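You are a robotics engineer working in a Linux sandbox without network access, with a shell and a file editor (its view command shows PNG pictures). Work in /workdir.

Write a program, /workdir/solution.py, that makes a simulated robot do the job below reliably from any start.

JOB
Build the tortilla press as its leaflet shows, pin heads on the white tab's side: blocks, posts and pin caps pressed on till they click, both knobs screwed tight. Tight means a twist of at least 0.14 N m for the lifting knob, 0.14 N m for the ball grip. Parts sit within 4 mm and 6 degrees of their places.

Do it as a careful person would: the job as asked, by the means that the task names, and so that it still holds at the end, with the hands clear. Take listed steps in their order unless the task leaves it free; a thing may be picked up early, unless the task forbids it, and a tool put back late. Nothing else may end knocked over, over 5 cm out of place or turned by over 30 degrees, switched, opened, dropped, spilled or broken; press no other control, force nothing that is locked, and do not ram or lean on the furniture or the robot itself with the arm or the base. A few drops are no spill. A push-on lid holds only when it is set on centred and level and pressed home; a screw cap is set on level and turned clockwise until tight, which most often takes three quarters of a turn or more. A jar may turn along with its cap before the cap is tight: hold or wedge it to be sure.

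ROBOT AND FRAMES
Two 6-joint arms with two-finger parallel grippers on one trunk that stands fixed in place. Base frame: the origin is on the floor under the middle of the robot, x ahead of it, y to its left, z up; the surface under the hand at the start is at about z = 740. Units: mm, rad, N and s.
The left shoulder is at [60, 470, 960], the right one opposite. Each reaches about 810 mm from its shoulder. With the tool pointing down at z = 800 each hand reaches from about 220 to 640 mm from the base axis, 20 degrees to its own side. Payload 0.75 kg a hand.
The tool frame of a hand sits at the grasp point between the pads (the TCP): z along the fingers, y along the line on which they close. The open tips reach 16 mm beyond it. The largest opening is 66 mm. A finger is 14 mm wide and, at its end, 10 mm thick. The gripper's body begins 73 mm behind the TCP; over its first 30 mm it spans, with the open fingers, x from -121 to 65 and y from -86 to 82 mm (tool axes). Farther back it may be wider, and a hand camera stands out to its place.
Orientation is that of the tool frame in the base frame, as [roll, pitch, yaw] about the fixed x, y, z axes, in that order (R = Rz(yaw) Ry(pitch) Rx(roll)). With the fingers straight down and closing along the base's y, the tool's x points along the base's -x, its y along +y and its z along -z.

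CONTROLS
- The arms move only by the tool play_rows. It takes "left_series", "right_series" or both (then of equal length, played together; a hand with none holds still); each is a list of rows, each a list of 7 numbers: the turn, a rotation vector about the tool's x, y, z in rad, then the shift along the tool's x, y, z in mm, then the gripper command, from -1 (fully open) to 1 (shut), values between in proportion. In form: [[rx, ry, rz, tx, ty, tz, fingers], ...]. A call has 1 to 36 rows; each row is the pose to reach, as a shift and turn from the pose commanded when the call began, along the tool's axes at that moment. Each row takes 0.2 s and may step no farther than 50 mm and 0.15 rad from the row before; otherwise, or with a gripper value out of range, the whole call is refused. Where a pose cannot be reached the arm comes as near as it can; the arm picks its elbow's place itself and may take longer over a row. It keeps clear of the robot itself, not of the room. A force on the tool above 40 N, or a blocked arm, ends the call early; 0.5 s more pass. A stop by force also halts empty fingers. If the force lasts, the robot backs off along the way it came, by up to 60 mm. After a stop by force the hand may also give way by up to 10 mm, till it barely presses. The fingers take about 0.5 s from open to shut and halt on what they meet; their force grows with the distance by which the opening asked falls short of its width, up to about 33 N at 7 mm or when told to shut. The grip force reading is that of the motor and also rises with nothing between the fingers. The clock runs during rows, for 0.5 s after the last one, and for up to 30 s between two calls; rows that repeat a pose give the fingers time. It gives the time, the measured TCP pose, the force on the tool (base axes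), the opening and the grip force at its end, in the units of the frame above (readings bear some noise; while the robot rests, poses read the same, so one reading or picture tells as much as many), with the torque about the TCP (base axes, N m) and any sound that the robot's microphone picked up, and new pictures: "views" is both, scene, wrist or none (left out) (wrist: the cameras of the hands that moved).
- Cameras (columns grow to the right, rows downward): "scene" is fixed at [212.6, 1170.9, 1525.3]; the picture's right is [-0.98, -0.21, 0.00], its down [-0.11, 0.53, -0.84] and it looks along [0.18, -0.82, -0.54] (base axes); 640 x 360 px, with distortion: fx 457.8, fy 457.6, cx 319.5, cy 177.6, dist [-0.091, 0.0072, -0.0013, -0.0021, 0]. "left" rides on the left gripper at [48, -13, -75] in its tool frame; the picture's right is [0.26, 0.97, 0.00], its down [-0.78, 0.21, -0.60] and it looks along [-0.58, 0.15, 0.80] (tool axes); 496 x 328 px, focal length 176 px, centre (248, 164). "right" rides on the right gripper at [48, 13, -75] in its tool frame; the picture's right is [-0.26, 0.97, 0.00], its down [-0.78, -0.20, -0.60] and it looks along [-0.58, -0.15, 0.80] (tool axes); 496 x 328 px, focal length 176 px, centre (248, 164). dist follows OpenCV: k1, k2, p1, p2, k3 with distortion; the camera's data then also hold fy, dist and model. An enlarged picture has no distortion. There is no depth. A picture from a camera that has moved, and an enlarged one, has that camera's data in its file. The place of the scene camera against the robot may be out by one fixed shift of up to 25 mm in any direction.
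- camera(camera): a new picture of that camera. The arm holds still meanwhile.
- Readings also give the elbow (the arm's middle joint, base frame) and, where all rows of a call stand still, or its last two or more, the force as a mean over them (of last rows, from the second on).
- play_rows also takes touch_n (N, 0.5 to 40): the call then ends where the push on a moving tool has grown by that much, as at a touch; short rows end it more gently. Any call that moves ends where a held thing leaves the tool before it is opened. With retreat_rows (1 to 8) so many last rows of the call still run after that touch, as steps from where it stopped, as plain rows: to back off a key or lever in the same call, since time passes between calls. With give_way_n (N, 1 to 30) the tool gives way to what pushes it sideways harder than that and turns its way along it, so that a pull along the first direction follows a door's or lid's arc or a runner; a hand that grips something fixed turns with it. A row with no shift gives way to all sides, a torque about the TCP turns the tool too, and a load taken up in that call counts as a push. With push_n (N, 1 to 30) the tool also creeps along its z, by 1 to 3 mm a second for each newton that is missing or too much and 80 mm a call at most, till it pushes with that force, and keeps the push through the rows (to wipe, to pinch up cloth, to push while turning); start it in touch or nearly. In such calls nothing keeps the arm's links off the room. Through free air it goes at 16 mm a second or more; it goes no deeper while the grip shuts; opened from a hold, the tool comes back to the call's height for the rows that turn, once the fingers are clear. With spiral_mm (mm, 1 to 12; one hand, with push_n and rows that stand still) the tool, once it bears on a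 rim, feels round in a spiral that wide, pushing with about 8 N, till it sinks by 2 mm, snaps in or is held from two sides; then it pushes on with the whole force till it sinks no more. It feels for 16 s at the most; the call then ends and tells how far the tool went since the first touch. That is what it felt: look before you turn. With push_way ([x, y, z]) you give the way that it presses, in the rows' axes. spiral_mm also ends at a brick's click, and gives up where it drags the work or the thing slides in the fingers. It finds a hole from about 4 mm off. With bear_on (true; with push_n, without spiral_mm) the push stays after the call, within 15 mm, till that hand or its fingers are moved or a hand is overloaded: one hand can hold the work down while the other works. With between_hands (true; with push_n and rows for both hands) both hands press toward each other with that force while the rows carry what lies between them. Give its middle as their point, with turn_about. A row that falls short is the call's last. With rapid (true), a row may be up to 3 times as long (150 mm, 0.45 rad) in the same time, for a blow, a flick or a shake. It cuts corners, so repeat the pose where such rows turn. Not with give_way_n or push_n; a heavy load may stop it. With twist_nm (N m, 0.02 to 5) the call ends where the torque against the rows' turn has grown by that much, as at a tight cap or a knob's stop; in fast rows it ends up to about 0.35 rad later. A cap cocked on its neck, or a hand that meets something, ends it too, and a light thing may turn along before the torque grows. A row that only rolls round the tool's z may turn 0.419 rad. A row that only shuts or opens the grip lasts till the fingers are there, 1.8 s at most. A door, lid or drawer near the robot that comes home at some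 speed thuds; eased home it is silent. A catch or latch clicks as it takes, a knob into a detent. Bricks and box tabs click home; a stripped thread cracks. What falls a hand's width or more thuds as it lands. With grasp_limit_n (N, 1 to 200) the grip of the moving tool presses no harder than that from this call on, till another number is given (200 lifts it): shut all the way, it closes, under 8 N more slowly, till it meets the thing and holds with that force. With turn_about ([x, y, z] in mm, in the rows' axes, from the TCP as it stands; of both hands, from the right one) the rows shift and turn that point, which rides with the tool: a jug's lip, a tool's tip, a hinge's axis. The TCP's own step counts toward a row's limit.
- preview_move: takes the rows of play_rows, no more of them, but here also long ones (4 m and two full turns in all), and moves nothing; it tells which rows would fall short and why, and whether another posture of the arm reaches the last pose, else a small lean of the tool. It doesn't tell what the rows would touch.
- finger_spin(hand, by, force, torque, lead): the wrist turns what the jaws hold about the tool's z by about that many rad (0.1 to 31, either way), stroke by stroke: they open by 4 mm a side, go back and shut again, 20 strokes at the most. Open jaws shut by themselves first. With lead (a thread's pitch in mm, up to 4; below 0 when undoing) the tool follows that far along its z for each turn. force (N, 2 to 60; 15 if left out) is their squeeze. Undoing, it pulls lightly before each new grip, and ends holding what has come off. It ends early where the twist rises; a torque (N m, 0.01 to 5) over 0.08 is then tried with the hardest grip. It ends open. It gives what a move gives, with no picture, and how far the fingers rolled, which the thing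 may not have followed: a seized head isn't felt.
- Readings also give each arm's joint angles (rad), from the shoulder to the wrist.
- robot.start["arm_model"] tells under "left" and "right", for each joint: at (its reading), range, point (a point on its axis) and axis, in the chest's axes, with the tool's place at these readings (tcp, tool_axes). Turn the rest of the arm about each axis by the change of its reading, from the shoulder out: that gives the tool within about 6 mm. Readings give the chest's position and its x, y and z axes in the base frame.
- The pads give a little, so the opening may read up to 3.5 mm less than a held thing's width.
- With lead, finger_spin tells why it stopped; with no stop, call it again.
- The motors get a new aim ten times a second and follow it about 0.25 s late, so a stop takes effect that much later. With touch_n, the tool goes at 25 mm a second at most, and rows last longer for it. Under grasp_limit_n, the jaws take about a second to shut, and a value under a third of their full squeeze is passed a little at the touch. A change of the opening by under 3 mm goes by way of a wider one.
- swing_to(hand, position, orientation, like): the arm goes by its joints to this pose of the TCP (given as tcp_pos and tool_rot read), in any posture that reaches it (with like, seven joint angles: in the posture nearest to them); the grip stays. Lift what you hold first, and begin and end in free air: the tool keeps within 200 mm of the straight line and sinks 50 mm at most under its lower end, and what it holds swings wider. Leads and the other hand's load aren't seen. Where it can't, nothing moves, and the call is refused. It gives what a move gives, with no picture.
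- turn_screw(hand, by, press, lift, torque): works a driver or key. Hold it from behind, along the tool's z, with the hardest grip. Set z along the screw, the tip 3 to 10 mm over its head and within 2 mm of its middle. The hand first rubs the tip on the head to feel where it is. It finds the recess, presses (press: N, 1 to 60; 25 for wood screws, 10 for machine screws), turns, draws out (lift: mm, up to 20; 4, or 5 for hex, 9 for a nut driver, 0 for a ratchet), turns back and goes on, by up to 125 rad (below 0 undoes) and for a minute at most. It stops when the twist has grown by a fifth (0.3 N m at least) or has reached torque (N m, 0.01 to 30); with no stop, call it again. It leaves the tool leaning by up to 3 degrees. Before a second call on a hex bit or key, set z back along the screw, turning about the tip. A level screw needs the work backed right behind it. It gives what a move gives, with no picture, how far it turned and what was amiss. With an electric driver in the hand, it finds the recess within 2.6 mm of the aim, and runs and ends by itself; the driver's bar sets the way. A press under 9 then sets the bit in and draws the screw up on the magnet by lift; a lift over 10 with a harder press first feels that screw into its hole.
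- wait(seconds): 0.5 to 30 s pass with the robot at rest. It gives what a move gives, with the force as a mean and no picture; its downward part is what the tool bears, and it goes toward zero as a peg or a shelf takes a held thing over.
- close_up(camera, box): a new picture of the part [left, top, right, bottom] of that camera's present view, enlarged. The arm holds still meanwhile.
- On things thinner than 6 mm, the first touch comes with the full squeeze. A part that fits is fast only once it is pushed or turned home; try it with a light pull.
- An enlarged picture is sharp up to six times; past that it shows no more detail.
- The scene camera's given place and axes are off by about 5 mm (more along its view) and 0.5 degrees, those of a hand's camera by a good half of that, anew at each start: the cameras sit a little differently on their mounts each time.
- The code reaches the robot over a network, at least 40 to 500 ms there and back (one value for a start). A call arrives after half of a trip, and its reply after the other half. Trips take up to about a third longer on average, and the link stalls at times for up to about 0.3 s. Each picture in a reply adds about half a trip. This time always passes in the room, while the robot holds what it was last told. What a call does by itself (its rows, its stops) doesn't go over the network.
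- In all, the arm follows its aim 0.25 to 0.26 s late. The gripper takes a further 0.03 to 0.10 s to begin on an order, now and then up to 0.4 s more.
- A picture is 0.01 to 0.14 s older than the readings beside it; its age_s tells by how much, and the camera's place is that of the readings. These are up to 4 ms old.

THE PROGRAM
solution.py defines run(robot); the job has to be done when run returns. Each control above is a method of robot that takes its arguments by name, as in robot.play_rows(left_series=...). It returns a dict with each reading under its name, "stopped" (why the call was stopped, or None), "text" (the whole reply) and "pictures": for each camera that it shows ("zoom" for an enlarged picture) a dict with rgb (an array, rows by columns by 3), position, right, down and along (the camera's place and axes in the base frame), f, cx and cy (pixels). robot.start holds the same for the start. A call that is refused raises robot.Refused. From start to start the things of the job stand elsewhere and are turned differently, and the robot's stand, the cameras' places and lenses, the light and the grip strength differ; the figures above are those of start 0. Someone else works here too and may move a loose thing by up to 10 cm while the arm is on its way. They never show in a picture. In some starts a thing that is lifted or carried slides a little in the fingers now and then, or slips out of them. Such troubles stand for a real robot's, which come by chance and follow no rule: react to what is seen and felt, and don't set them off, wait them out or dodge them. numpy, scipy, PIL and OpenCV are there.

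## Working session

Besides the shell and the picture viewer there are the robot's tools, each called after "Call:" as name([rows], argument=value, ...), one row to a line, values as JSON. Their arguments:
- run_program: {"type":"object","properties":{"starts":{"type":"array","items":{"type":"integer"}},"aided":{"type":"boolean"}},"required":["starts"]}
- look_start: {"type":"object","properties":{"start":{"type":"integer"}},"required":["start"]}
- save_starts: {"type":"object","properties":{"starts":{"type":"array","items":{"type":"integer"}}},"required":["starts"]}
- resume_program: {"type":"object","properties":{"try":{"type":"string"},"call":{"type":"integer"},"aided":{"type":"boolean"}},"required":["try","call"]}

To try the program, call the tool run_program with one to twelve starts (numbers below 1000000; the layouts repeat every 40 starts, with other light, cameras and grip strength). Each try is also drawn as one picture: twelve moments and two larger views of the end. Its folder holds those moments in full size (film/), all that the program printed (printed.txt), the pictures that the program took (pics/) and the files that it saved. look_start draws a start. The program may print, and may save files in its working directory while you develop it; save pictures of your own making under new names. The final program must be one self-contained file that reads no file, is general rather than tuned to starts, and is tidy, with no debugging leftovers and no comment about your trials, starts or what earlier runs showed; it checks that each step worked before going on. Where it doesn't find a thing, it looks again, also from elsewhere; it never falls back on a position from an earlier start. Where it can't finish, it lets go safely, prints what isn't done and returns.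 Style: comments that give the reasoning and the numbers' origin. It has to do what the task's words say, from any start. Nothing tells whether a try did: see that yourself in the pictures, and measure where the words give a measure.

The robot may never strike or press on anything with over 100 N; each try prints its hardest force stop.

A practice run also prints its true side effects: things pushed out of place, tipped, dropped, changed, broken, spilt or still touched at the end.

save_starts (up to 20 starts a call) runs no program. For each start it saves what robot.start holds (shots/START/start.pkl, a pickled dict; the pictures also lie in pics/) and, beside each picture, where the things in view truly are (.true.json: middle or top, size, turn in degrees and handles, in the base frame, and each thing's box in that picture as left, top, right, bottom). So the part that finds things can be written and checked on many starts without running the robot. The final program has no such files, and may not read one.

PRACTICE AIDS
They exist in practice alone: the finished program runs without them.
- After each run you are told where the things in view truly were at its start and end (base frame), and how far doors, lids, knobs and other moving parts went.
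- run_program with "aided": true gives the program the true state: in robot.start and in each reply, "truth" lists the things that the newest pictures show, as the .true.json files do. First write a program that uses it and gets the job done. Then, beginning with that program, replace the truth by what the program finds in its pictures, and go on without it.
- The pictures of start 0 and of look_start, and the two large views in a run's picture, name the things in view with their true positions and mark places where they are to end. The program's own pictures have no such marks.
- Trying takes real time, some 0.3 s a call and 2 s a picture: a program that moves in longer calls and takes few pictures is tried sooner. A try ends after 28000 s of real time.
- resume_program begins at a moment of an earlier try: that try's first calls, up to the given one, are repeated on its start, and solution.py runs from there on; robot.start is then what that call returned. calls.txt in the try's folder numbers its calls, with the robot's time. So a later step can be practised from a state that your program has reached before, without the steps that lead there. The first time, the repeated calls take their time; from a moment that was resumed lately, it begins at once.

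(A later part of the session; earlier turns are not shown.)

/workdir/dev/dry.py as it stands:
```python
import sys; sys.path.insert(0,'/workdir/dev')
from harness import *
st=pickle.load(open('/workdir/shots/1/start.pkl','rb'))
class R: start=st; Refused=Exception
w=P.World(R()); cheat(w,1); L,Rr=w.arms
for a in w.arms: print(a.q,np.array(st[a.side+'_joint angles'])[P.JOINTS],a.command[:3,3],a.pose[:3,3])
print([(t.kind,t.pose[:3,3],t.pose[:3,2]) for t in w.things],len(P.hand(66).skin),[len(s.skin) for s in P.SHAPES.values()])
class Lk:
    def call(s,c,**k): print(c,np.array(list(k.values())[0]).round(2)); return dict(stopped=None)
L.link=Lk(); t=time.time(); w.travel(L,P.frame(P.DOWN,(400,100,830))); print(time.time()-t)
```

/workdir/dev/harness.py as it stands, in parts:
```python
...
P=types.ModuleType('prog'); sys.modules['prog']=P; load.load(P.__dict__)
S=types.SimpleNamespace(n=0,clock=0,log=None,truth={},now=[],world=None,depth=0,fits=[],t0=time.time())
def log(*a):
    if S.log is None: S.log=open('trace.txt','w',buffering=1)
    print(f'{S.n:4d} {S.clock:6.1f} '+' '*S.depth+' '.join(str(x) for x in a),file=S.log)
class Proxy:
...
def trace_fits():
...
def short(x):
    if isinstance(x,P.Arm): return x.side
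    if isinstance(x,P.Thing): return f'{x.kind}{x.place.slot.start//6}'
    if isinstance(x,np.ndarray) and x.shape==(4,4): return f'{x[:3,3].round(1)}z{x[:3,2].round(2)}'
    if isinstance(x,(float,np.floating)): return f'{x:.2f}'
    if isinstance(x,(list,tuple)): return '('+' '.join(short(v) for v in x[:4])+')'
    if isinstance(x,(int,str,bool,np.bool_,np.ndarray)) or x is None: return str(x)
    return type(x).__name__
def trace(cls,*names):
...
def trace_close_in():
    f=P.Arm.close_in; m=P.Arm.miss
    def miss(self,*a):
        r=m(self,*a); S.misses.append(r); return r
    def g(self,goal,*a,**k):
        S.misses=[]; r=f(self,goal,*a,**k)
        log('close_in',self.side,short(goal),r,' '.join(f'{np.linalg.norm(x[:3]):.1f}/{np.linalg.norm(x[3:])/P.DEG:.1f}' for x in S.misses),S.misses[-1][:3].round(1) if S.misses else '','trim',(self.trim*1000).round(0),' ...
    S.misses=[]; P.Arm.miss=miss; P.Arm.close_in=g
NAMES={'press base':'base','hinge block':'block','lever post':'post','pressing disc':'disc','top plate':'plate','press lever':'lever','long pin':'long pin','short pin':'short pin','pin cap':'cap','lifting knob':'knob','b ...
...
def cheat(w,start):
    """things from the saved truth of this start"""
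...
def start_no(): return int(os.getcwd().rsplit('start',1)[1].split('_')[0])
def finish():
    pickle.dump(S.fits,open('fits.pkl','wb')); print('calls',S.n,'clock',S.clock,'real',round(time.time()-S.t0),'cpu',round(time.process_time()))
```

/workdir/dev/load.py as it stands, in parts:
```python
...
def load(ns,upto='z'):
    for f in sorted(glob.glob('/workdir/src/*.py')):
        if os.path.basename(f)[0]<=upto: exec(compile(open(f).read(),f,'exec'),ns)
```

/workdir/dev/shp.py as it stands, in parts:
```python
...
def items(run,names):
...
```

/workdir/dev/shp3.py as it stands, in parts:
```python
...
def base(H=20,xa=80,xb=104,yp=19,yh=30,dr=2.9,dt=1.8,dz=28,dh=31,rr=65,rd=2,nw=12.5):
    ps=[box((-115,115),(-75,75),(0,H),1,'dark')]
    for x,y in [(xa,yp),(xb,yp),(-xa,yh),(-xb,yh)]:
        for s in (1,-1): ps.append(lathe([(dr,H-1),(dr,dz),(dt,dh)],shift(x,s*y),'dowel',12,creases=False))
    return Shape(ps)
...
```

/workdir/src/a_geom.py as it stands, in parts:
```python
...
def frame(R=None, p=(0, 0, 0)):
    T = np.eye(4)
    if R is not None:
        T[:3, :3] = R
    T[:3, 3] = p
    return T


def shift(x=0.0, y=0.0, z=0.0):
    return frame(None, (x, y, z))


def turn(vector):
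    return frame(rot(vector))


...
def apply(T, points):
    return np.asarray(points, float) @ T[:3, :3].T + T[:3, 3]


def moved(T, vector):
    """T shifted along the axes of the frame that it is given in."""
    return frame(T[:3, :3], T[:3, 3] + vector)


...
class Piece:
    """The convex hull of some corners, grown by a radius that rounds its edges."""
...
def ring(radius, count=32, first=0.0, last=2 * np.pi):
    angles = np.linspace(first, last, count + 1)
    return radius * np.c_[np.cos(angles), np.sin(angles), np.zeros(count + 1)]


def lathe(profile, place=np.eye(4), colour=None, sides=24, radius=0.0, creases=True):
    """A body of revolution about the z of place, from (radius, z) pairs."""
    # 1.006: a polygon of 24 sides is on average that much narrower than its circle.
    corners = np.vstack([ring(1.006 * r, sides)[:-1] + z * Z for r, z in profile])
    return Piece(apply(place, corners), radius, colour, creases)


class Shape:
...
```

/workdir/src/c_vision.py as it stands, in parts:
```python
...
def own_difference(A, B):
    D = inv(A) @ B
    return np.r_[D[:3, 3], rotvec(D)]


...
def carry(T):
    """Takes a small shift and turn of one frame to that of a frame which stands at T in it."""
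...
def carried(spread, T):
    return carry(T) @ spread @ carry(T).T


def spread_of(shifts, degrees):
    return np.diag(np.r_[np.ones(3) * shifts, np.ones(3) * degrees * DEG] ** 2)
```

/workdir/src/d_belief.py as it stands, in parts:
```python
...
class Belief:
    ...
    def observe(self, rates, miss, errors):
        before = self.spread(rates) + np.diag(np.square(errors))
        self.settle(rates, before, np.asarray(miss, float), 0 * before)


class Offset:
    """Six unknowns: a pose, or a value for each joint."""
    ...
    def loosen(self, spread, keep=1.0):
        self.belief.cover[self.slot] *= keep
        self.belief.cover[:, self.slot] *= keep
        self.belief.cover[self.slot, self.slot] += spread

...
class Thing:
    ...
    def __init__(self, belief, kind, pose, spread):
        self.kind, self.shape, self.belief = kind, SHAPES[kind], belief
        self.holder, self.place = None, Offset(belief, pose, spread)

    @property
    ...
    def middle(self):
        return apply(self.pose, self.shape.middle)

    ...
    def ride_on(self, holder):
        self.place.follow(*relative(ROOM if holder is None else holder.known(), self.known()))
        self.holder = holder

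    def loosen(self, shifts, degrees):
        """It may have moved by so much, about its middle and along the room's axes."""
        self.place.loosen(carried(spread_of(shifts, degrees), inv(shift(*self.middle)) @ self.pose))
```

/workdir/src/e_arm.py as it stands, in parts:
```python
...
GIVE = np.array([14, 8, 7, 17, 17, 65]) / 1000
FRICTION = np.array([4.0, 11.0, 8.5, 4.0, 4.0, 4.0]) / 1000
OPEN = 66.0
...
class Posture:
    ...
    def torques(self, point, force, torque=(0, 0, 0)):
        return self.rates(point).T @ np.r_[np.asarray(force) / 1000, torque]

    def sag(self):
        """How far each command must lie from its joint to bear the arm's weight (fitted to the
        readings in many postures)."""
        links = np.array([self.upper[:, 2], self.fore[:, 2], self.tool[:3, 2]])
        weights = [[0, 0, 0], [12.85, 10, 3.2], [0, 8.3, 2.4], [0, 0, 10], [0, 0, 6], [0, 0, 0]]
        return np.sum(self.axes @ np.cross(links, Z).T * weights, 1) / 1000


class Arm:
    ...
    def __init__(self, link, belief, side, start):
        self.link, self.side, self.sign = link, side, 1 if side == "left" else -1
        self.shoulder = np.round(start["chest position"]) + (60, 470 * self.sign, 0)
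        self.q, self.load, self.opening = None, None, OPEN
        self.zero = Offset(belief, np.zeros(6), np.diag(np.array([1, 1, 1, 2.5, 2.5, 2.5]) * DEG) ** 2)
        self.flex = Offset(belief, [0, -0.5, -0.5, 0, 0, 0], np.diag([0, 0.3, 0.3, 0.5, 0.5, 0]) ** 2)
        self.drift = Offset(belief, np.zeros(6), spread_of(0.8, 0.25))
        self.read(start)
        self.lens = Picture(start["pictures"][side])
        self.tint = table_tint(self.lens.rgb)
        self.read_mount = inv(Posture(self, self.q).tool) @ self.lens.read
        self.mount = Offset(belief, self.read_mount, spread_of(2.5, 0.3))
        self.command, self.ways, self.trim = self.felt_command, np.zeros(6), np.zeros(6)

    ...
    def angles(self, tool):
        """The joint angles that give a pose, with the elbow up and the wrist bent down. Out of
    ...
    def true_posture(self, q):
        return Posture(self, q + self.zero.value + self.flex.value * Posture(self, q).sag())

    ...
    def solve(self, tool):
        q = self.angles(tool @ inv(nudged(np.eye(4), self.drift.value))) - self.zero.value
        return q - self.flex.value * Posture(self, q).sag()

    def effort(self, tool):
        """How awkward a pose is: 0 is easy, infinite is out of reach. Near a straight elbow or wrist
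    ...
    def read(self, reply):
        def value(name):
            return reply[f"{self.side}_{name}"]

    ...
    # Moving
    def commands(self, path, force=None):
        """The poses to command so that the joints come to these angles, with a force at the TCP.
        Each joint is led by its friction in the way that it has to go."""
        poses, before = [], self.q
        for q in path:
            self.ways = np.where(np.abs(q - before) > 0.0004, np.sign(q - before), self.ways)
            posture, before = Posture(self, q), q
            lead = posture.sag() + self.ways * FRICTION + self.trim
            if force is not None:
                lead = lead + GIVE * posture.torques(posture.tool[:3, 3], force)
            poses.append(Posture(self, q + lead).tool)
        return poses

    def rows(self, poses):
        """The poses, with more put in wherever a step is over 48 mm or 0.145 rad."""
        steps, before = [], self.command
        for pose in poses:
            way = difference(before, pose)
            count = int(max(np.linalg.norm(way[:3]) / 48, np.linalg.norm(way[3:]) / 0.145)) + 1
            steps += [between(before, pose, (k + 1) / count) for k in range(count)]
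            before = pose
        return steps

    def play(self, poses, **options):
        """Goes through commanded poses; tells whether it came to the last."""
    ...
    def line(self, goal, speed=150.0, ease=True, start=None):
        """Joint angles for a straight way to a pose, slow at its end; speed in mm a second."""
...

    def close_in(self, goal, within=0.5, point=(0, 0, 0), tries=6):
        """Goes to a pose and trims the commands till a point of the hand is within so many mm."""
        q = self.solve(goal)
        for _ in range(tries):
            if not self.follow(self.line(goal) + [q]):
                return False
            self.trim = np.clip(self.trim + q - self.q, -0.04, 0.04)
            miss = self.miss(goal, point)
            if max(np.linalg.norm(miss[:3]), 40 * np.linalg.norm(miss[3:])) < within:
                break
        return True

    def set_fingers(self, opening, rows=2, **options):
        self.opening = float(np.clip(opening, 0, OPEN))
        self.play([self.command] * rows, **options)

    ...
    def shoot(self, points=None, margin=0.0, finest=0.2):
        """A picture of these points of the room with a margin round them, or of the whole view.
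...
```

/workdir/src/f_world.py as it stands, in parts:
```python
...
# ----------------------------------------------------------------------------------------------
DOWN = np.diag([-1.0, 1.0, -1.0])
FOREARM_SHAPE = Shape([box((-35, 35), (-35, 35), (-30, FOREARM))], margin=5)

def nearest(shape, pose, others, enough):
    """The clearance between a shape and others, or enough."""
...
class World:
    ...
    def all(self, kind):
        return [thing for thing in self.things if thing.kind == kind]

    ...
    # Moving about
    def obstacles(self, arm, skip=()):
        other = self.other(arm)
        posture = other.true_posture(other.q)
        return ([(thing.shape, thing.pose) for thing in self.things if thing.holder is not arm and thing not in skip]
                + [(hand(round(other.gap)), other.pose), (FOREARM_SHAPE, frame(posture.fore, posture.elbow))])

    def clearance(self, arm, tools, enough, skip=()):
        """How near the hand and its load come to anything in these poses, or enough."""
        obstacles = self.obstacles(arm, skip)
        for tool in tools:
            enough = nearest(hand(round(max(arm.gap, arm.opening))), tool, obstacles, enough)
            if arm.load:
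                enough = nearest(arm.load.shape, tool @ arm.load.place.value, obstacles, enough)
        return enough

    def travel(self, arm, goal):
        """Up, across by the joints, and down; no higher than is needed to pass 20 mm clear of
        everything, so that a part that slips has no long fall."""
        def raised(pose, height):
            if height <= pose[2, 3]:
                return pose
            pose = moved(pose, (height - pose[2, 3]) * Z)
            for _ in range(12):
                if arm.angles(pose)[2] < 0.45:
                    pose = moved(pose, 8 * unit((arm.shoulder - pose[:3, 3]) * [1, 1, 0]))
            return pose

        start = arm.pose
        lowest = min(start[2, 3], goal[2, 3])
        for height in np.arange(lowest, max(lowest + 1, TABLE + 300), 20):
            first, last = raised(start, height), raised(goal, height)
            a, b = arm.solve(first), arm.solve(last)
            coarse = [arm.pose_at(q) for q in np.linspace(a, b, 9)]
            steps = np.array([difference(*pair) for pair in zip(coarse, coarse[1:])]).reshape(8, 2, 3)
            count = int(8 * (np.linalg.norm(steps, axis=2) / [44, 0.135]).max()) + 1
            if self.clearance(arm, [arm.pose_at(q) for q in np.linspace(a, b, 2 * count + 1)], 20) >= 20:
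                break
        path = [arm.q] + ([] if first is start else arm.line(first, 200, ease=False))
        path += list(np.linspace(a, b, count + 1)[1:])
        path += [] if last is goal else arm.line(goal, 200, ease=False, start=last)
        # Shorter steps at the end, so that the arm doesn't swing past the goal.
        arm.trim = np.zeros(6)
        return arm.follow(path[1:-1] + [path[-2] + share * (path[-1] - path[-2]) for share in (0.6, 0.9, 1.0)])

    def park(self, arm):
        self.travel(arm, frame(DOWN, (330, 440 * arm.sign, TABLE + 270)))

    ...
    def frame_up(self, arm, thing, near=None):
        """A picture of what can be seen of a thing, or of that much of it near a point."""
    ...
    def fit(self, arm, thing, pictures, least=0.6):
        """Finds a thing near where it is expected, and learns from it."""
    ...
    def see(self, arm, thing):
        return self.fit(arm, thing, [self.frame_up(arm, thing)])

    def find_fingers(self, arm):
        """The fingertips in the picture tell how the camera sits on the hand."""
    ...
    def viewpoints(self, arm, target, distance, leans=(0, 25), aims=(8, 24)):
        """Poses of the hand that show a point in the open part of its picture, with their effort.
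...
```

View /workdir/v/a.png

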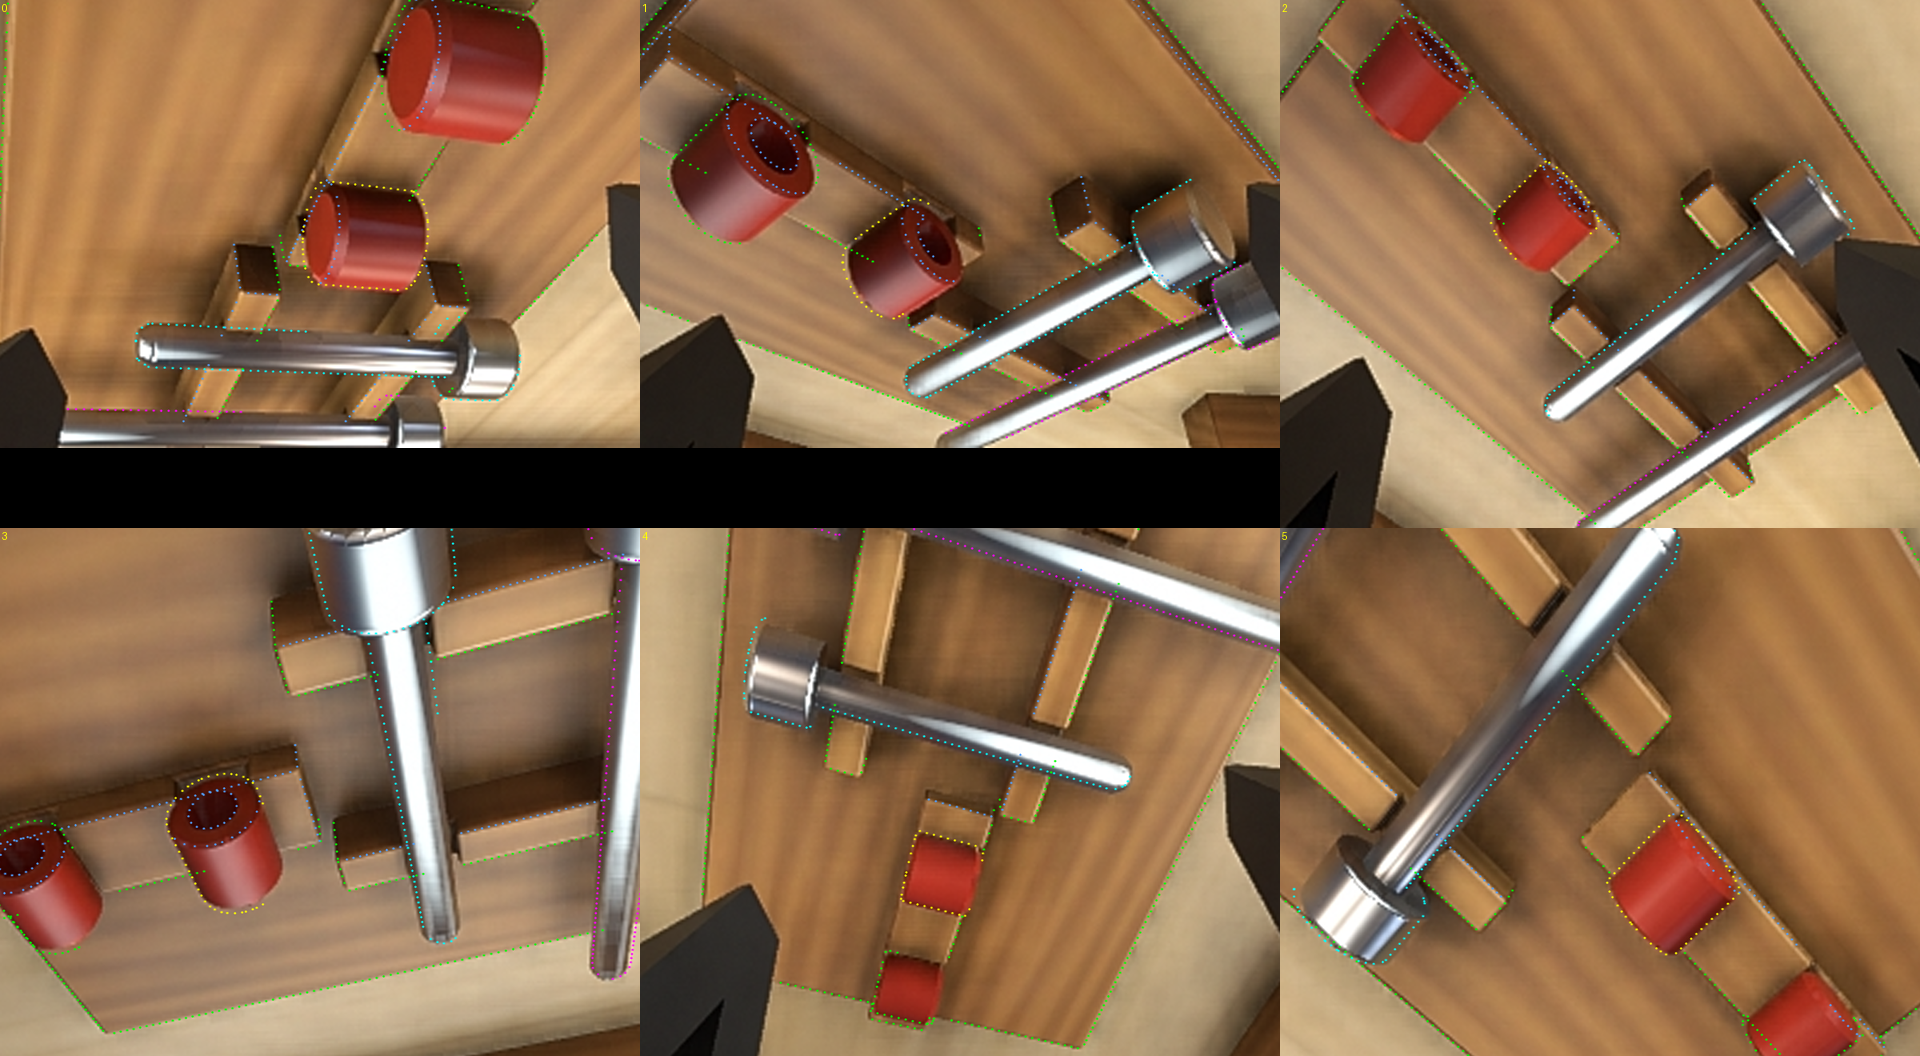

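```bash
cd /workdir && cat > src/b_parts.py <<'E'
# ----------------------------------------------------------------------------------------------
# The kit. Sizes are measured from close pictures of the parts. All parts that stand have their
# origin in the middle of their foot; on the press, x runs from the hinge to the posts and the
# white tab lies towards -y. Pins and caps have z along the way in which the pins go in.
# ----------------------------------------------------------------------------------------------
TABLE = 740.0
ACROSS = turn(-np.pi / 2 * X)        # lays z along +y
HALF_TURN = turn(np.pi * Z)
DOWN = np.diag([-1.0, 1.0, -1.0])    # a tool that points down and closes along y
DECK = 20.0                          # the base's top
DOWEL = 10.5                         # how far dowels and studs stand out
AXLE_X = 92.0                        # both pins lie this far from the middle
HINGE_ROW, POST_ROW = 30.0, 19.0     # the dowel rows' distances from the middle line
HINGE_HOLE, POST_HOLE = 12.0, 50.0   # the holes' heights in block and post
HEAD = 12.0                          # a pin head's length
PIN_LENGTH = {"long pin": 86.0, "short pin": 64.0}
PLATE_STUD, LEVER_STUD = np.array([40.3, -52.0, 20.0]), np.array([-102.0, 0.0, 20.0])
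LEVER_HOLE = 102.5


def cross_hole(x, z, half_width, radius=4.85):
    return [(apply(shift(x, side * half_width, z) @ ACROSS, ring(radius, 16)), side * Y) for side in (1, -1)]


def slab(outline, half_width, radius, colour):
    """An outline of (x, z) pairs, drawn out along y."""
    return Piece([(x, side * (half_width - radius), z) for x, z in outline for side in (1, -1)], radius, colour)


def arc(x, z, radius, first, last):
    return [(x + a, z + b) for a, b, _ in ring(radius, 8, first * DEG, last * DEG)]


def stud(foot):
    return lathe([(3, -1), (3, 11)], shift(*foot), "steel", 12, creases=False)


def base_shape():
    dowels = [lathe([(3, -1), (3, 8.4), (1.8, DOWEL)], shift(end * AXLE_X + along, side * row, DECK), "dowel", 12,
                    creases=False)
              for end, row in ((-1, HINGE_ROW), (1, POST_ROW)) for side in (1, -1) for along in (12, -12)]
    return Shape([box((-115, 115), (-75, 75), (0, DECK), 1, "dark")] + dowels)


def upright_shape(height, hole):
    return Shape([box((-20, 20), (-8, 8), (0, height), 1.2, "oak")], cross_hole(0, hole, 8))


def disc_shape():
    return Shape([lathe([(64, 0), (64, 4)], colour="white", sides=48), box((-11, 11), (-95, -62), (0, 3.6), 0, "white"),
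                  box((-11, 11), (-96.5, -81.3), (0, 22), 1.5, "white")])


def plate_shape():
    tongue = slab(arc(-92.5, 10, 9, 90, 270) + [(-67, 1), (-67, 19)], 21, 0, "dark")
    return Shape([box((-68.6, 68.6), (-70, 70), (0, 20), 1, "dark"), box((-40, 40), (-15, 15), (19.5, 38.3), 1, "oak"),
                  tongue, stud(PLATE_STUD)], cross_hole(-92.5, 10, 21))


def lever_shape():
    bar = slab(arc(LEVER_HOLE, 10, 9, -90, 90) + [(-111.5, 1), (-111.5, 19)], 10, 1, "oak")
    return Shape([bar, stud(LEVER_STUD)], cross_hole(LEVER_HOLE, 10, 10))


def pin_shape(length):
    return Shape([lathe([(8, -HEAD), (8.5, 0.5 - HEAD), (8.5, -0.5), (8, 0)], colour="steel", creases=False),
                  lathe([(4, -1), (4, length - 2), (2.7, length)], colour="steel", sides=16, creases=False)])


def cap_shape():
    return Shape([lathe([(7, 0), (8, 1), (8, 14), (7, 15)], colour="red")],
                 [(ring(4.6, 16), -Z), (ring(7, 24), -Z), (ring(7, 24) + 15 * Z, Z)])


def knob_shape():
    return Shape([lathe([(12.25, 0), (12.25, 18), (10.5, 20)], colour="black")], [(ring(10.5, 24) + 20 * Z, Z)])


def ball_shape():
    ball = [(15 * np.sin(a), 24.5 - 15 * np.cos(a)) for a in np.linspace(0.4, np.pi - 0.01, 12)]
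    return Shape([lathe(ball, colour="green", creases=False), lathe([(9, 0), (9, 14)], colour="green")])


def rest_shape():
    bars = [box((-68, 0), (y - 3.75, y + 3.75), (5, 17), 0.5) for y in (-25.8, 12.3)]
    return Shape([box((-68, 68), (-55, 55), (0, 6), 1, "oak"), box((2, 68), (-7.5, 8), (5, 12.5), 0.5)] + bars)


def finger_pieces(gap):
    """The fingers' outline, fitted to pictures from the hands' own cameras. Each row is a cross
    section: z, x from and to, inner and outer face beyond the opening."""
    blade = [(16, -2, 8, 0, 2), (-20, -14.7, 15, 3.5, 19), (-60, -29, 23, 7.5, 38)]
    root = [(-22, -15, 17, 5, 18), (-50, -30, 30, 9, 32), (-73, -32, 32, 9, 45)]
    return [Piece([(x, side * (gap / 2 + y), z) for z, *spans in sections for x in spans[:2] for y in spans[2:]],
                  colour="black", creases=False) for sections in (blade, root) for side in (1, -1)]


@functools.lru_cache(None)
def fingers(gap):
    return Shape(finger_pieces(gap), margin=0.8, true_from=-8)


# Behind the fingers: the rail, the hand's camera, the box on the hand's back, and the wrist.
HAND_BODY = [box((-35, 35), (-86, 86), (-108, -73)), box((35, 68), (-28, 28), (-105, -68)),
             box((-121, -35), (-26, 26), (-152, -92)), box((-38, 38), (-38, 38), (-235, -108))]


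@functools.lru_cache(None)
def hand(gap):
    pads = [box((-7, 7), sorted([side * gap / 2, side * (gap / 2 + 10)]), (-8, 16)) for side in (1, -1)]
    return Shape(finger_pieces(gap) + pads + HAND_BODY, margin=3)


SHAPES = {"base": base_shape(), "block": upright_shape(26, HINGE_HOLE), "post": upright_shape(65, POST_HOLE),
          "disc": disc_shape(), "plate": plate_shape(), "lever": lever_shape(), "cap": cap_shape(),
          "knob": knob_shape(), "ball": ball_shape(), "rest": rest_shape(),
          **{kind: pin_shape(length) for kind, length in PIN_LENGTH.items()}}
# In N, from the parts' sizes; the soft arm sinks by 2.5 mm for each.
WEIGHTS = {"plate": 3.0, "disc": 0.6, "lever": 0.6, "long pin": 0.5, "short pin": 0.4, "post": 0.3}
E
python3 - <<'E'
import re
p='/workdir/src/f_world.py'; s=open(p).read()
s=s.replace("DOWN = np.diag([-1.0, 1.0, -1.0])\n","")
s=s.replace("        arm.trim = np.zeros(6)\n","")
open(p,'w').write(s)
p='/workdir/src/d_belief.py'; s=open(p).read()
s=s.replace("""        self.kind, self.shape, self.belief = kind, SHAPES[kind], belief
        self.holder, self.place = None, Offset(belief, pose, spread)
""","""        self.kind, self.holder, self.place = kind, None, Offset(belief, pose, spread)

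    @property
    def shape(self):
        return SHAPES[self.kind]
""")
open(p,'w').write(s)
p='/workdir/src/e_arm.py'; s=open(p).read()
s=s.replace("self.command, self.ways, self.trim = self.felt_command, np.zeros(6), np.zeros(6)","self.command, self.ways, self.trims = self.felt_command, np.ones(6, int), np.zeros((2, 6))")
a=s.index("    def commands(self, path, force=None):"); b=s.index("    def rows(self, poses):")
s=s[:a]+'''    def lead(self, q, force=(0, 0, 0)):
        """The joints' commands that bring them to these angles, with a force at the TCP. Each is
        led by its friction in the way that it is going, and by what has been learnt about that way."""
        posture = Posture(self, q)
        weight = WEIGHTS.get(self.load.kind, 0) if self.load else 0
        return (q + posture.sag() + (2 * self.ways - 1) * FRICTION + self.trims[self.ways, range(6)]
                + GIVE * posture.torques(posture.tool[:3, 3], force + weight * Z))

    def commands(self, path):
        poses, before = [], self.q
        for q in path:
            self.ways, before = np.where(np.abs(q - before) > 0.0004, q > before, self.ways), q
            poses.append(Posture(self, self.lead(q)).tool)
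        return poses

'''+s[b:]
a=s.index("    def close_in("); b=s.index("    def set_fingers(")
s=s[:a]+'''    def close_in(self, goal, way, within, point=(0, 0, 0), tries=8):
        """Brings a point of the hand within so many mm of a goal, from which it will go on along a way.
        The joints stick and slip by 2 to 4 mrad, so small corrections fail. But a slow run-up
        from the same side ends in much the same place each time, and that can be trimmed."""
        q = self.solve(goal)
        back = self.solve(moved(goal, -3 * way)) - q
        self.ways = np.where(np.abs(back) > 0.0005, back < 0, self.ways)
        back -= (2 * self.ways - 1) * (2 * FRICTION + 0.006)
        for count in range(tries):
            aim = self.lead(q)
            if not self.play([Posture(self, aim + share * back).tool for share in (0.6, 1, 0.7, 0.4, 0.2, 0.1, 0, 0)]):
                return False
            self.learn(q, 0.5 if count else 0.8)
            miss = self.miss(goal, point)
            along = miss[:3] @ way
            if max(np.linalg.norm(miss[:3] - along * way), abs(along) / 2.5, 40 * np.linalg.norm(miss[3:])) < within:
                break
        return True

    def learn(self, q, share):
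        """The joints should have come to these angles."""
        self.trims[self.ways, range(6)] += share * np.clip(q - self.q, -0.02, 0.02)

    def glide(self, goal, speed=60.0, **options):
        """Straight on to a pose. Joints that have hardly any way to go are left as they stick."""
        path = self.line(goal, speed)
        going = np.abs(path[-1] - self.q) > 0.004
        self.ways = np.where(going, path[-1] > self.q, self.ways)
        return self.play([Posture(self, self.lead(q)).tool for q in path + path[-1:]], **options)

    def push(self, goal, force, rows=5, **options):
        """Leans on what holds the hand at a goal. The commands are worked out joint by joint, so
        that the force has no part that would shove the work sideways."""
        aim, start = self.lead(self.solve(goal), force), self.angles(self.command)
        path = np.linspace(start, aim, rows + 1)[[*range(1, rows + 1), rows, rows]]
        return self.play([Posture(self, q).tool for q in path], **options)

'''+s[b:]
open(p,'w').write(s)
E
cat > src/g_plan.py <<'E'
# ----------------------------------------------------------------------------------------------
# Ways to hold the parts, and the choice among them
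# ----------------------------------------------------------------------------------------------
PINCH = 8.0     # a grip's point lies this far along the fingers from the TCP, 8 mm short of the tips


class Grip:
    """The tool's pose in a part's frame. The fingers close along one of the part's axes, and lean
    about it by some degrees from coming down along another."""

    def __init__(self, point, closing, up, lean, width, room=12.0, cost=0.0):
        R = np.array([np.cross(closing, -up), closing, -up]).T @ rot(-lean * DEG * Y)
        self.pose = frame(R, np.asarray(point) - PINCH * R[:, 2])
        self.width, self.opening, self.cost = width, min(width + room, OPEN), cost


def grips_of(kind):
    leans = (0, 12, 24, 34, 42, -12, -24, -34)
    if kind == "block":
        return [Grip(15 * Z, closing, Z, lean, width) for lean in leans for closing, width in ((Y, 16), (X, 40))]
    if kind == "post":
        return [Grip(height * Z, closing, Z, lean, width, cost=height / 100) for lean in leans
                for closing, width, height in ((Y, 16, 40), (Y, 16, 54), (X, 40, 40))]
    if kind == "disc":
        return [Grip((0, -89, 14), side * closing, Z, lean, width) for lean in leans for side in (1, -1)
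                for closing, width in ((X, 22), (Y, 15))]
    if kind == "plate":
        return [Grip((-4, 0, 31.5), side * Y, Z, lean, 30) for lean in leans for side in (1, -1)]
    if kind == "lever":
        return [Grip((0, 0, 13), side * Y, Z, lean, 20) for lean in leans for side in (1, -1)]
    if kind in PIN_LENGTH:
        return [Grip((0, 0, -8), side * X, -Y, lean, 17, 8) for lean in leans for side in (1, -1)]
    if kind == "cap":
        return [Grip((0, -6, 9), side * X, -Y, lean, 16, 8) for lean in leans for side in (1, -1)]
    return [Grip({"knob": 14, "ball": 24.5}[kind] * Z, Y, Z, lean, {"knob": 24.5, "ball": 30}[kind]) for lean in leans]


GRIPS = {kind: grips_of(kind) for kind in SHAPES if kind not in ("base", "rest")}
ROUND = ("knob", "ball", "cap", *PIN_LENGTH)


def likenesses(kind, pose):
    """The poses in which a part looks the same. One that lies has the first with its x level."""
    if kind in ROUND and abs(pose[2, 2]) < 0.9:
        pose = pose @ turn(np.arctan2(pose[2, 0], -pose[2, 1]) * Z)
    count = 24 if kind in ROUND else 2 if kind in ("block", "post") else 1
    return [pose @ turn(2 * np.pi * k / count * Z) for k in range(count)]


class Planner:
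    def __init__(self, world):
        self.world = world

    def best_hold(self, arm, part, grip, poses, opening=None):
        """Of some poses of a part, the one in which an arm holds it best by a grip, and the cost."""
        obstacles = self.world.obstacles(arm, [part], arms=False)
        ranked = []
        for pose in poses:
            tool = pose @ grip.pose
            if tool[2, 2] < -0.5:
                # A leaning tool sees and presses less well; a slanting grip rolls the part as it shuts.
                ranked.append((arm.effort(tool) + 2 * (1 + tool[2, 2]) + 6 * tool[2, 1] ** 2, pose))
        best = (np.inf, None)
        for cost, pose in sorted(ranked, key=lambda entry: entry[0]):
            if cost >= best[0]:
                break
            shape = hand(round(opening or grip.opening))
            room = min(nearest(shape, moved(pose @ grip.pose, lift * Z), obstacles, 6) for lift in (0, 25))
            if room > 1 and cost + (6 - room) / 5 < best[0]:
                best = (cost + (6 - room) / 5, pose)
        return best

    def best_carry(self, part, starts, goals, arms=None):
        """The best way for one hand to take a part from one pose to another: cost, arm, grip, start, goal."""
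        best = (np.inf,)
        for arm, grip in itertools.product(arms or self.world.arms, GRIPS[part.kind]):
            first, start = self.best_hold(arm, part, grip, starts)
            if grip.cost + first < best[0]:
                second, goal = self.best_hold(arm, part, grip, goals, grip.width + 6)
                if grip.cost + first + second < best[0]:
                    best = (grip.cost + first + second, arm, grip, start, goal)
        return best
E
python3 - <<'E'
p='/workdir/src/f_world.py'; s=open(p).read()
a=s.index("    def obstacles(self, arm, skip=()):"); b=s.index("    def clearance(")
s=s[:a]+'''    def obstacles(self, arm, skip=(), arms=True):
        found = [(thing.shape, thing.pose) for thing in self.things if thing.holder is not arm and thing not in skip]
        if arms:
            other = self.other(arm)
            posture = other.true_posture(other.q)
            found += [(hand(round(other.gap)), other.pose), (FOREARM_SHAPE, frame(posture.fore, posture.elbow))]
        return found

'''+s[b:]
open(p,'w').write(s)
E
cat > src/h_skills.py <<'E'
# ----------------------------------------------------------------------------------------------
# Handling the parts
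# ----------------------------------------------------------------------------------------------
class Trouble(Exception):
    pass


class Hands:
    def __init__(self, world):
        self.world, self.planner = world, Planner(world)

    def pick(self, arm, part, grip, start):
        world = self.world
        hold = inv(part.pose) @ start @ grip.pose
        arm.opening = grip.opening
        world.travel(arm, moved(part.pose @ hold, 55 * Z))
        if not world.see(arm, part):
            raise Trouble(f"the {part.kind} is not where it was")
        arm.glide(moved(part.pose @ hold, 28 * Z), 100)
        world.see(arm, part)
        arm.close_in(moved(part.pose @ hold, 22 * Z), -Z, 1.0)
        arm.glide(part.pose @ hold)
        arm.set_fingers(0)
        if not -4.5 < arm.gap - grip.width < 2:
            raise Trouble(f"the fingers missed the {part.kind}")
        part.ride_on(arm)
        arm.load, arm.hold = part, hold
        # The pads centre the part and square it to their faces.
        at_pads = hold @ shift(z=PINCH)
        part.place.loosen(carried(spread_of([0.7, 3, 0.5], [5, 2, 8]), inv(at_pads)))
        pose, rates = part.place.value @ at_pads, carry(at_pads) @ part.place.rates
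        world.belief.observe(rates[[1, 3, 5]], own_difference(pose, shift(z=PINCH))[[1, 3, 5]], [0.3, 0.8 * DEG, 0.8 * DEG])
        arm.glide(moved(arm.pose, 30 * Z))
        self.see_load(arm)

    def see_load(self, arm):
        part = arm.load
        for shifts, degrees in ((0.7, 1.5), (4, 10)):
            part.place.loosen(carried(spread_of([shifts, 0.1, shifts], [0.2, degrees, 0.2]), inv(arm.hold @ shift(z=PINCH))))
            if self.world.see(arm, part):
                return
        raise Trouble(f"the {part.kind} can't be seen in the fingers")

    def let_go(self, arm, holder=None, room=6):
        part = arm.load
        part.ride_on(holder)
        arm.load = None
        arm.set_fingers(arm.gap + room + 2)
        return part
E
cat >> dev/harness.py <<'E'
def checkpoint(obj,name=''):
    w=S.world; r=w.link.robot; rep=w.link.reply; w.link.robot=None; w.link.reply=None
    pickle.dump(obj,open(f'ck_{S.n}.pkl','wb')); w.link.robot=r; w.link.reply=rep; log('== checkpoint',S.n,name)
def restore(robot,run,n):
    obj=pickle.load(open(f'/workdir/runs/{run}/ck_{n}.pkl','rb')); w=S.world=getattr(obj,'world',obj)
    w.link.robot=Proxy(robot); w.link.reply=robot.start; S.n=n; return obj
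def snap(arm,name,points=None,margin=30):
    p=arm.shoot(points,margin); os.makedirs('ov',exist_ok=True); cv2.imwrite(f'ov/{S.n:04d}_{name}.jpg',p.rgb[...,::-1]); return p
def truth(*kinds):
    return [(NAMES[t['name']],t['centre'],t['yaw'],t['tilt'],t['foot_top_z'],{k:v for k,v in t.items() if k not in('name','centre','yaw','tilt','foot_top_z','size','box')}) for t in S.now if NAMES.get(t['name']) in kinds]
E
python3 - <<'E'
p='/workdir/dev/harness.py'; s=open(p).read()
s=s.replace("'trim',(self.trim*1000).round(0)","'trim',(self.trims[self.ways,range(6)]*1000).round(0)")
s=s.replace("f'{np.linalg.norm(x[:3]):.1f}/{np.linalg.norm(x[3:])/P.DEG:.1f}'","f'{np.linalg.norm(np.cross(x[:3],a[0])):.1f}/{x[:3]@a[0]:.1f}/{np.linalg.norm(x[3:])/P.DEG:.1f}'")
open(p,'w').write(s)
E
cat > solution.py <<'E'
import sys; sys.path.insert(0,'/workdir/dev')
from harness import *
from prog import *
def run(robot):
    trace_fits(); trace_close_in(); trace(World,'travel'); trace(Hands,'pick','let_go')
    w=S.world=World(Proxy(robot)); cheat(w,start_no()); L,R=w.arms; H=Hands(w)
    try:
        w.park(R); base=w.all('base')[0]
        w.travel(L,w.viewpoints(L,base.middle,260)[0][1]); w.find_fingers(L); w.see(L,base)
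        for side,part in zip((1,-1),sorted(w.all('block'),key=lambda t:-t.middle[1])):
            seat=shift(-AXLE_X,side*HINGE_ROW,DECK)
            plan=H.planner.best_carry(part,likenesses('block',part.pose),likenesses('block',base.pose@seat),[L]); log('plan',short(plan))
            if len(plan)<2: break
            _,arm,grip,start,goal=plan; log(grip.width,grip.pose)
            seat=inv(base.pose)@goal@inv(start)@part.pose
            H.pick(arm,part,grip,start); log('gap',arm.gap,part.place.value[:3,3],truth('block'))
            tool=lambda back:moved(base.pose@seat,back*Z)@inv(part.place.value)
            off=lambda:(lambda d:f'{d[:3].round(1)} {(d[3:]/DEG).round(1)}')(own_difference(base.pose@seat,part.pose))
            w.travel(arm,tool(45)); w.see(arm,base); H.see_load(arm)
            arm.glide(tool(17)); w.fit(arm,base,[w.frame_up(arm,base,part.middle)]); H.see_load(arm)
            arm.close_in(tool(13),-Z,0.5,part.place.value[:3,3]); w.fit(arm,base,[w.frame_up(arm,base,part.middle)]); log('hover',off())
            checkpoint(H,'hover')
            arm.glide(tool(0),15); log('down',off(),arm.force); snap(arm,'down')
            for f in (4,8,12,16,22,28):
                arm.push(tool(0),-f*Z); log('push',f,off(),arm.force,arm.gap)
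                if 'click' in w.link.reply['text']: break
            snap(arm,'pressed'); log(truth('block','base'))
            arm.push(arm.pose,0*Z); log('relaxed',off(),arm.force); H.let_go(arm,base); arm.glide(moved(arm.pose,50*Z)); part.loosen(2,2); w.see(arm,base); w.see(arm,part); log('end',off(),truth('block','base'))
            checkpoint(H,'block done')
    except Exception: traceback.print_exc()
    finally: finish()
E
python3 dev/dry.py | head -5; cat > dev/dry2.py <<'E'
import sys; sys.path.insert(0,'/workdir/dev')
from harness import *
from prog import *
n=int(sys.argv[1]); st=pickle.load(open(f'/workdir/shots/{n}/start.pkl','rb'))
class R: start=st; Refused=Exception
w=World(R()); cheat(w,n); L,Rr=w.arms; H=Hands(w); base=w.all('base')[0]
for part in w.all('block'):
    t=time.time(); plan=H.planner.best_carry(part,likenesses('block',part.pose),likenesses('block',base.pose@shift(-92,30,20))); print(short(plan),time.time()-t); 
    if len(plan)>1: print(plan[2].pose,plan[2].width)
E
python3 dev/dry2.py 18
```

```text
[0.75 0.28 1.4  0.   1.48 0.74] [0.75 0.28 1.4  0.   1.48 0.74] [ 379.81  174.14 1010.12] [377.89 174.97 996.58]
[0.72 0.16 1.54 0.   1.46 0.71] [0.72 0.16 1.54 0.   1.46 0.71] [ 362.38 -203.35 1015.65] [ 361.97 -206.27 1004.2 ]
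[('base', array([401., 105., 740.]), array([0., 0., 1.])), ('disc', array([536.06, 374.72, 740.  ]), array([0., 0., 1.])), ('plate', array([348.15, 371.59, 740.  ]), array([0., 0., 1.])), ('lever', array([541., 111., 740.]), array([0., 0., 1.])), ('long pin', array([492., -60., 758.]), array([ 1., -0.,  0.])), ('short pin', array([492., -94., 758.]), array([ 1., -0.,  0.])), ('block', array([ 669., -144.,  740.]), array([0., 0., 1.])), ('block', array([ 383., -176.,  740.]), array([0., 0., 1.])), ('post', array([411., -67., 740.]), array([0., 0., 1.])), ('post', array([320., -92., 740.]), array([0., 0., 1.])), ('cap', array([ 517.5, -127. ,  757. ]), array([ 1., -0.,  0.])), ('cap', array([ 517.5, -161. ,  757. ]), array([ 1., -0.,  0.])), ('knob', array([ 387., -126.,  740.]), array([0., 0., 1.])), ('ball', array([ 532., -211.,  740.]), array([0., 0., 1.])), ('rest', array([ 525., -110.,  740.]), array([0., 0., 1.]))] 954 [374, 60, 92, 276, 356, 135, 112, 144, 329, 306, 236, 216]
play_rows [[  0.01  -0.    -0.    -8.97 -22.58  34.03  -1.  ]
 [  0.01  -0.01  -0.   -15.76 -39.46  65.94  -1.  ]
(0.00 left Grip [355. 109. 740.]z[0. 0. 1.]) 0.38108086585998535
[[-1.  0.  0.  0.]
 [ 0.  1.  0.  0.]
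 [ 0.  0. -1. 23.]
 [ 0.  0.  0.  1.]] 16
(0.00 left Grip [417.  73. 740.]z[0. 0. 1.]) 0.2030646800994873
[[-1.  0.  0.  0.]
 [ 0.  1.  0.  0.]
 [ 0.  0. -1. 23.]
 [ 0.  0.  0.  1.]] 16
```

Call:
run_program(starts=[18], aided=true)

```text
start 18: the program ran to its end; ended at 98 s after 54 calls; force stops 0; side effects: p hinge b is still touched; picture: runs/013_start18/film.png
truly, at the start (base frame, mm): press base middle [421.0, 276.0, 756.0], turned -90.0 degrees; pressing disc middle [655.0, 534.0, 751.0], turned 179.0 degrees; top plate middle [426.0, 520.0, 759.0], turned 74.0 degrees; press lever middle [582.0, 285.0, 756.0], turned -81.0 degrees; long pin middle [579.0, 91.0, 758.0], turned 90.0 degrees; short pin middle [568.0, 57.0, 758.0], turned 90.0 degrees; hinge block middle [355.0, 109.0, 753.0], turned 80.0 degrees; hinge block middle [417.0, 73.0, 753.0], turned -34.0 degrees; lever post middle [645.0, 151.0, 773.0], turned 105.0 degrees; lever post middle [428.0, -38.0, 773.0], turned 109.0 degrees; pin cap middle [575.0, 23.0, 757.0], turned 90.0 degrees; pin cap middle [575.0, -11.0, 757.0], turned 90.0 degrees; lifting knob middle [347.0, -2.0, 750.0], turned -109.0 degrees; ball grip middle [644.0, -74.0, 759.0], turned -27.0 degrees; pin rest middle [575.0, 40.0, 748.0], turned -90.0 degrees
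truly, at the end (base frame, mm): press base middle [425.0, 276.0, 756.0], turned -91.0 degrees; pressing disc middle [655.0, 534.0, 751.0], turned 179.0 degrees; top plate middle [426.0, 520.0, 759.0], turned 74.0 degrees; press lever middle [582.0, 285.0, 756.0], turned -81.0 degrees; long pin middle [579.0, 91.0, 758.0], turned 90.0 degrees; short pin middle [568.0, 57.0, 758.0], turned 90.0 degrees; hinge block middle [456.0, 367.0, 776.0], turned -91.0 degrees; hinge block middle [418.0, 70.0, 785.0], turned -34.0 degrees; lever post middle [645.0, 151.0, 773.0], turned 105.0 degrees; lever post middle [428.0, -38.0, 773.0], turned 109.0 degrees; pin cap middle [575.0, 23.0, 757.0], turned 90.0 degrees; pin cap middle [575.0, -11.0, 757.0], turned 90.0 degrees; lifting knob middle [347.0, -2.0, 750.0], turned -109.0 degrees; ball grip middle [644.0, -74.0, 759.0], turned -27.0 degrees; pin rest middle [575.0, 40.0, 748.0], turned -90.0 degrees; tortilla press leaflet middle [814.0, 217.0, 873.0], turned -95.0 degrees
Traceback (most recent call last):
  File "solution.py", line 16, in run
    H.pick(arm,part,grip,start); log('gap',arm.gap,part.place.value[:3,3],truth('block'))
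    ~~~~~~^^^^^^^^^^^^^^^^^^^^^
  File "/workdir/dev/harness.py", line 71, in g
    try: r=f(self,*a,**k)
           ~^^^^^^^^^^^^^
  File "/workdir/src/h_skills.py", line 34, in pick
    self.see_load(arm)
    ~~~~~~~~~~~~~^^^^^
  File "/workdir/src/h_skills.py", line 42, in see_load
    raise Trouble(f"the {part.kind} can't be seen in the fingers")
prog.Trouble: the block can't be seen in the fingers
calls 54 clock 96.7 real 158 cpu 7
```

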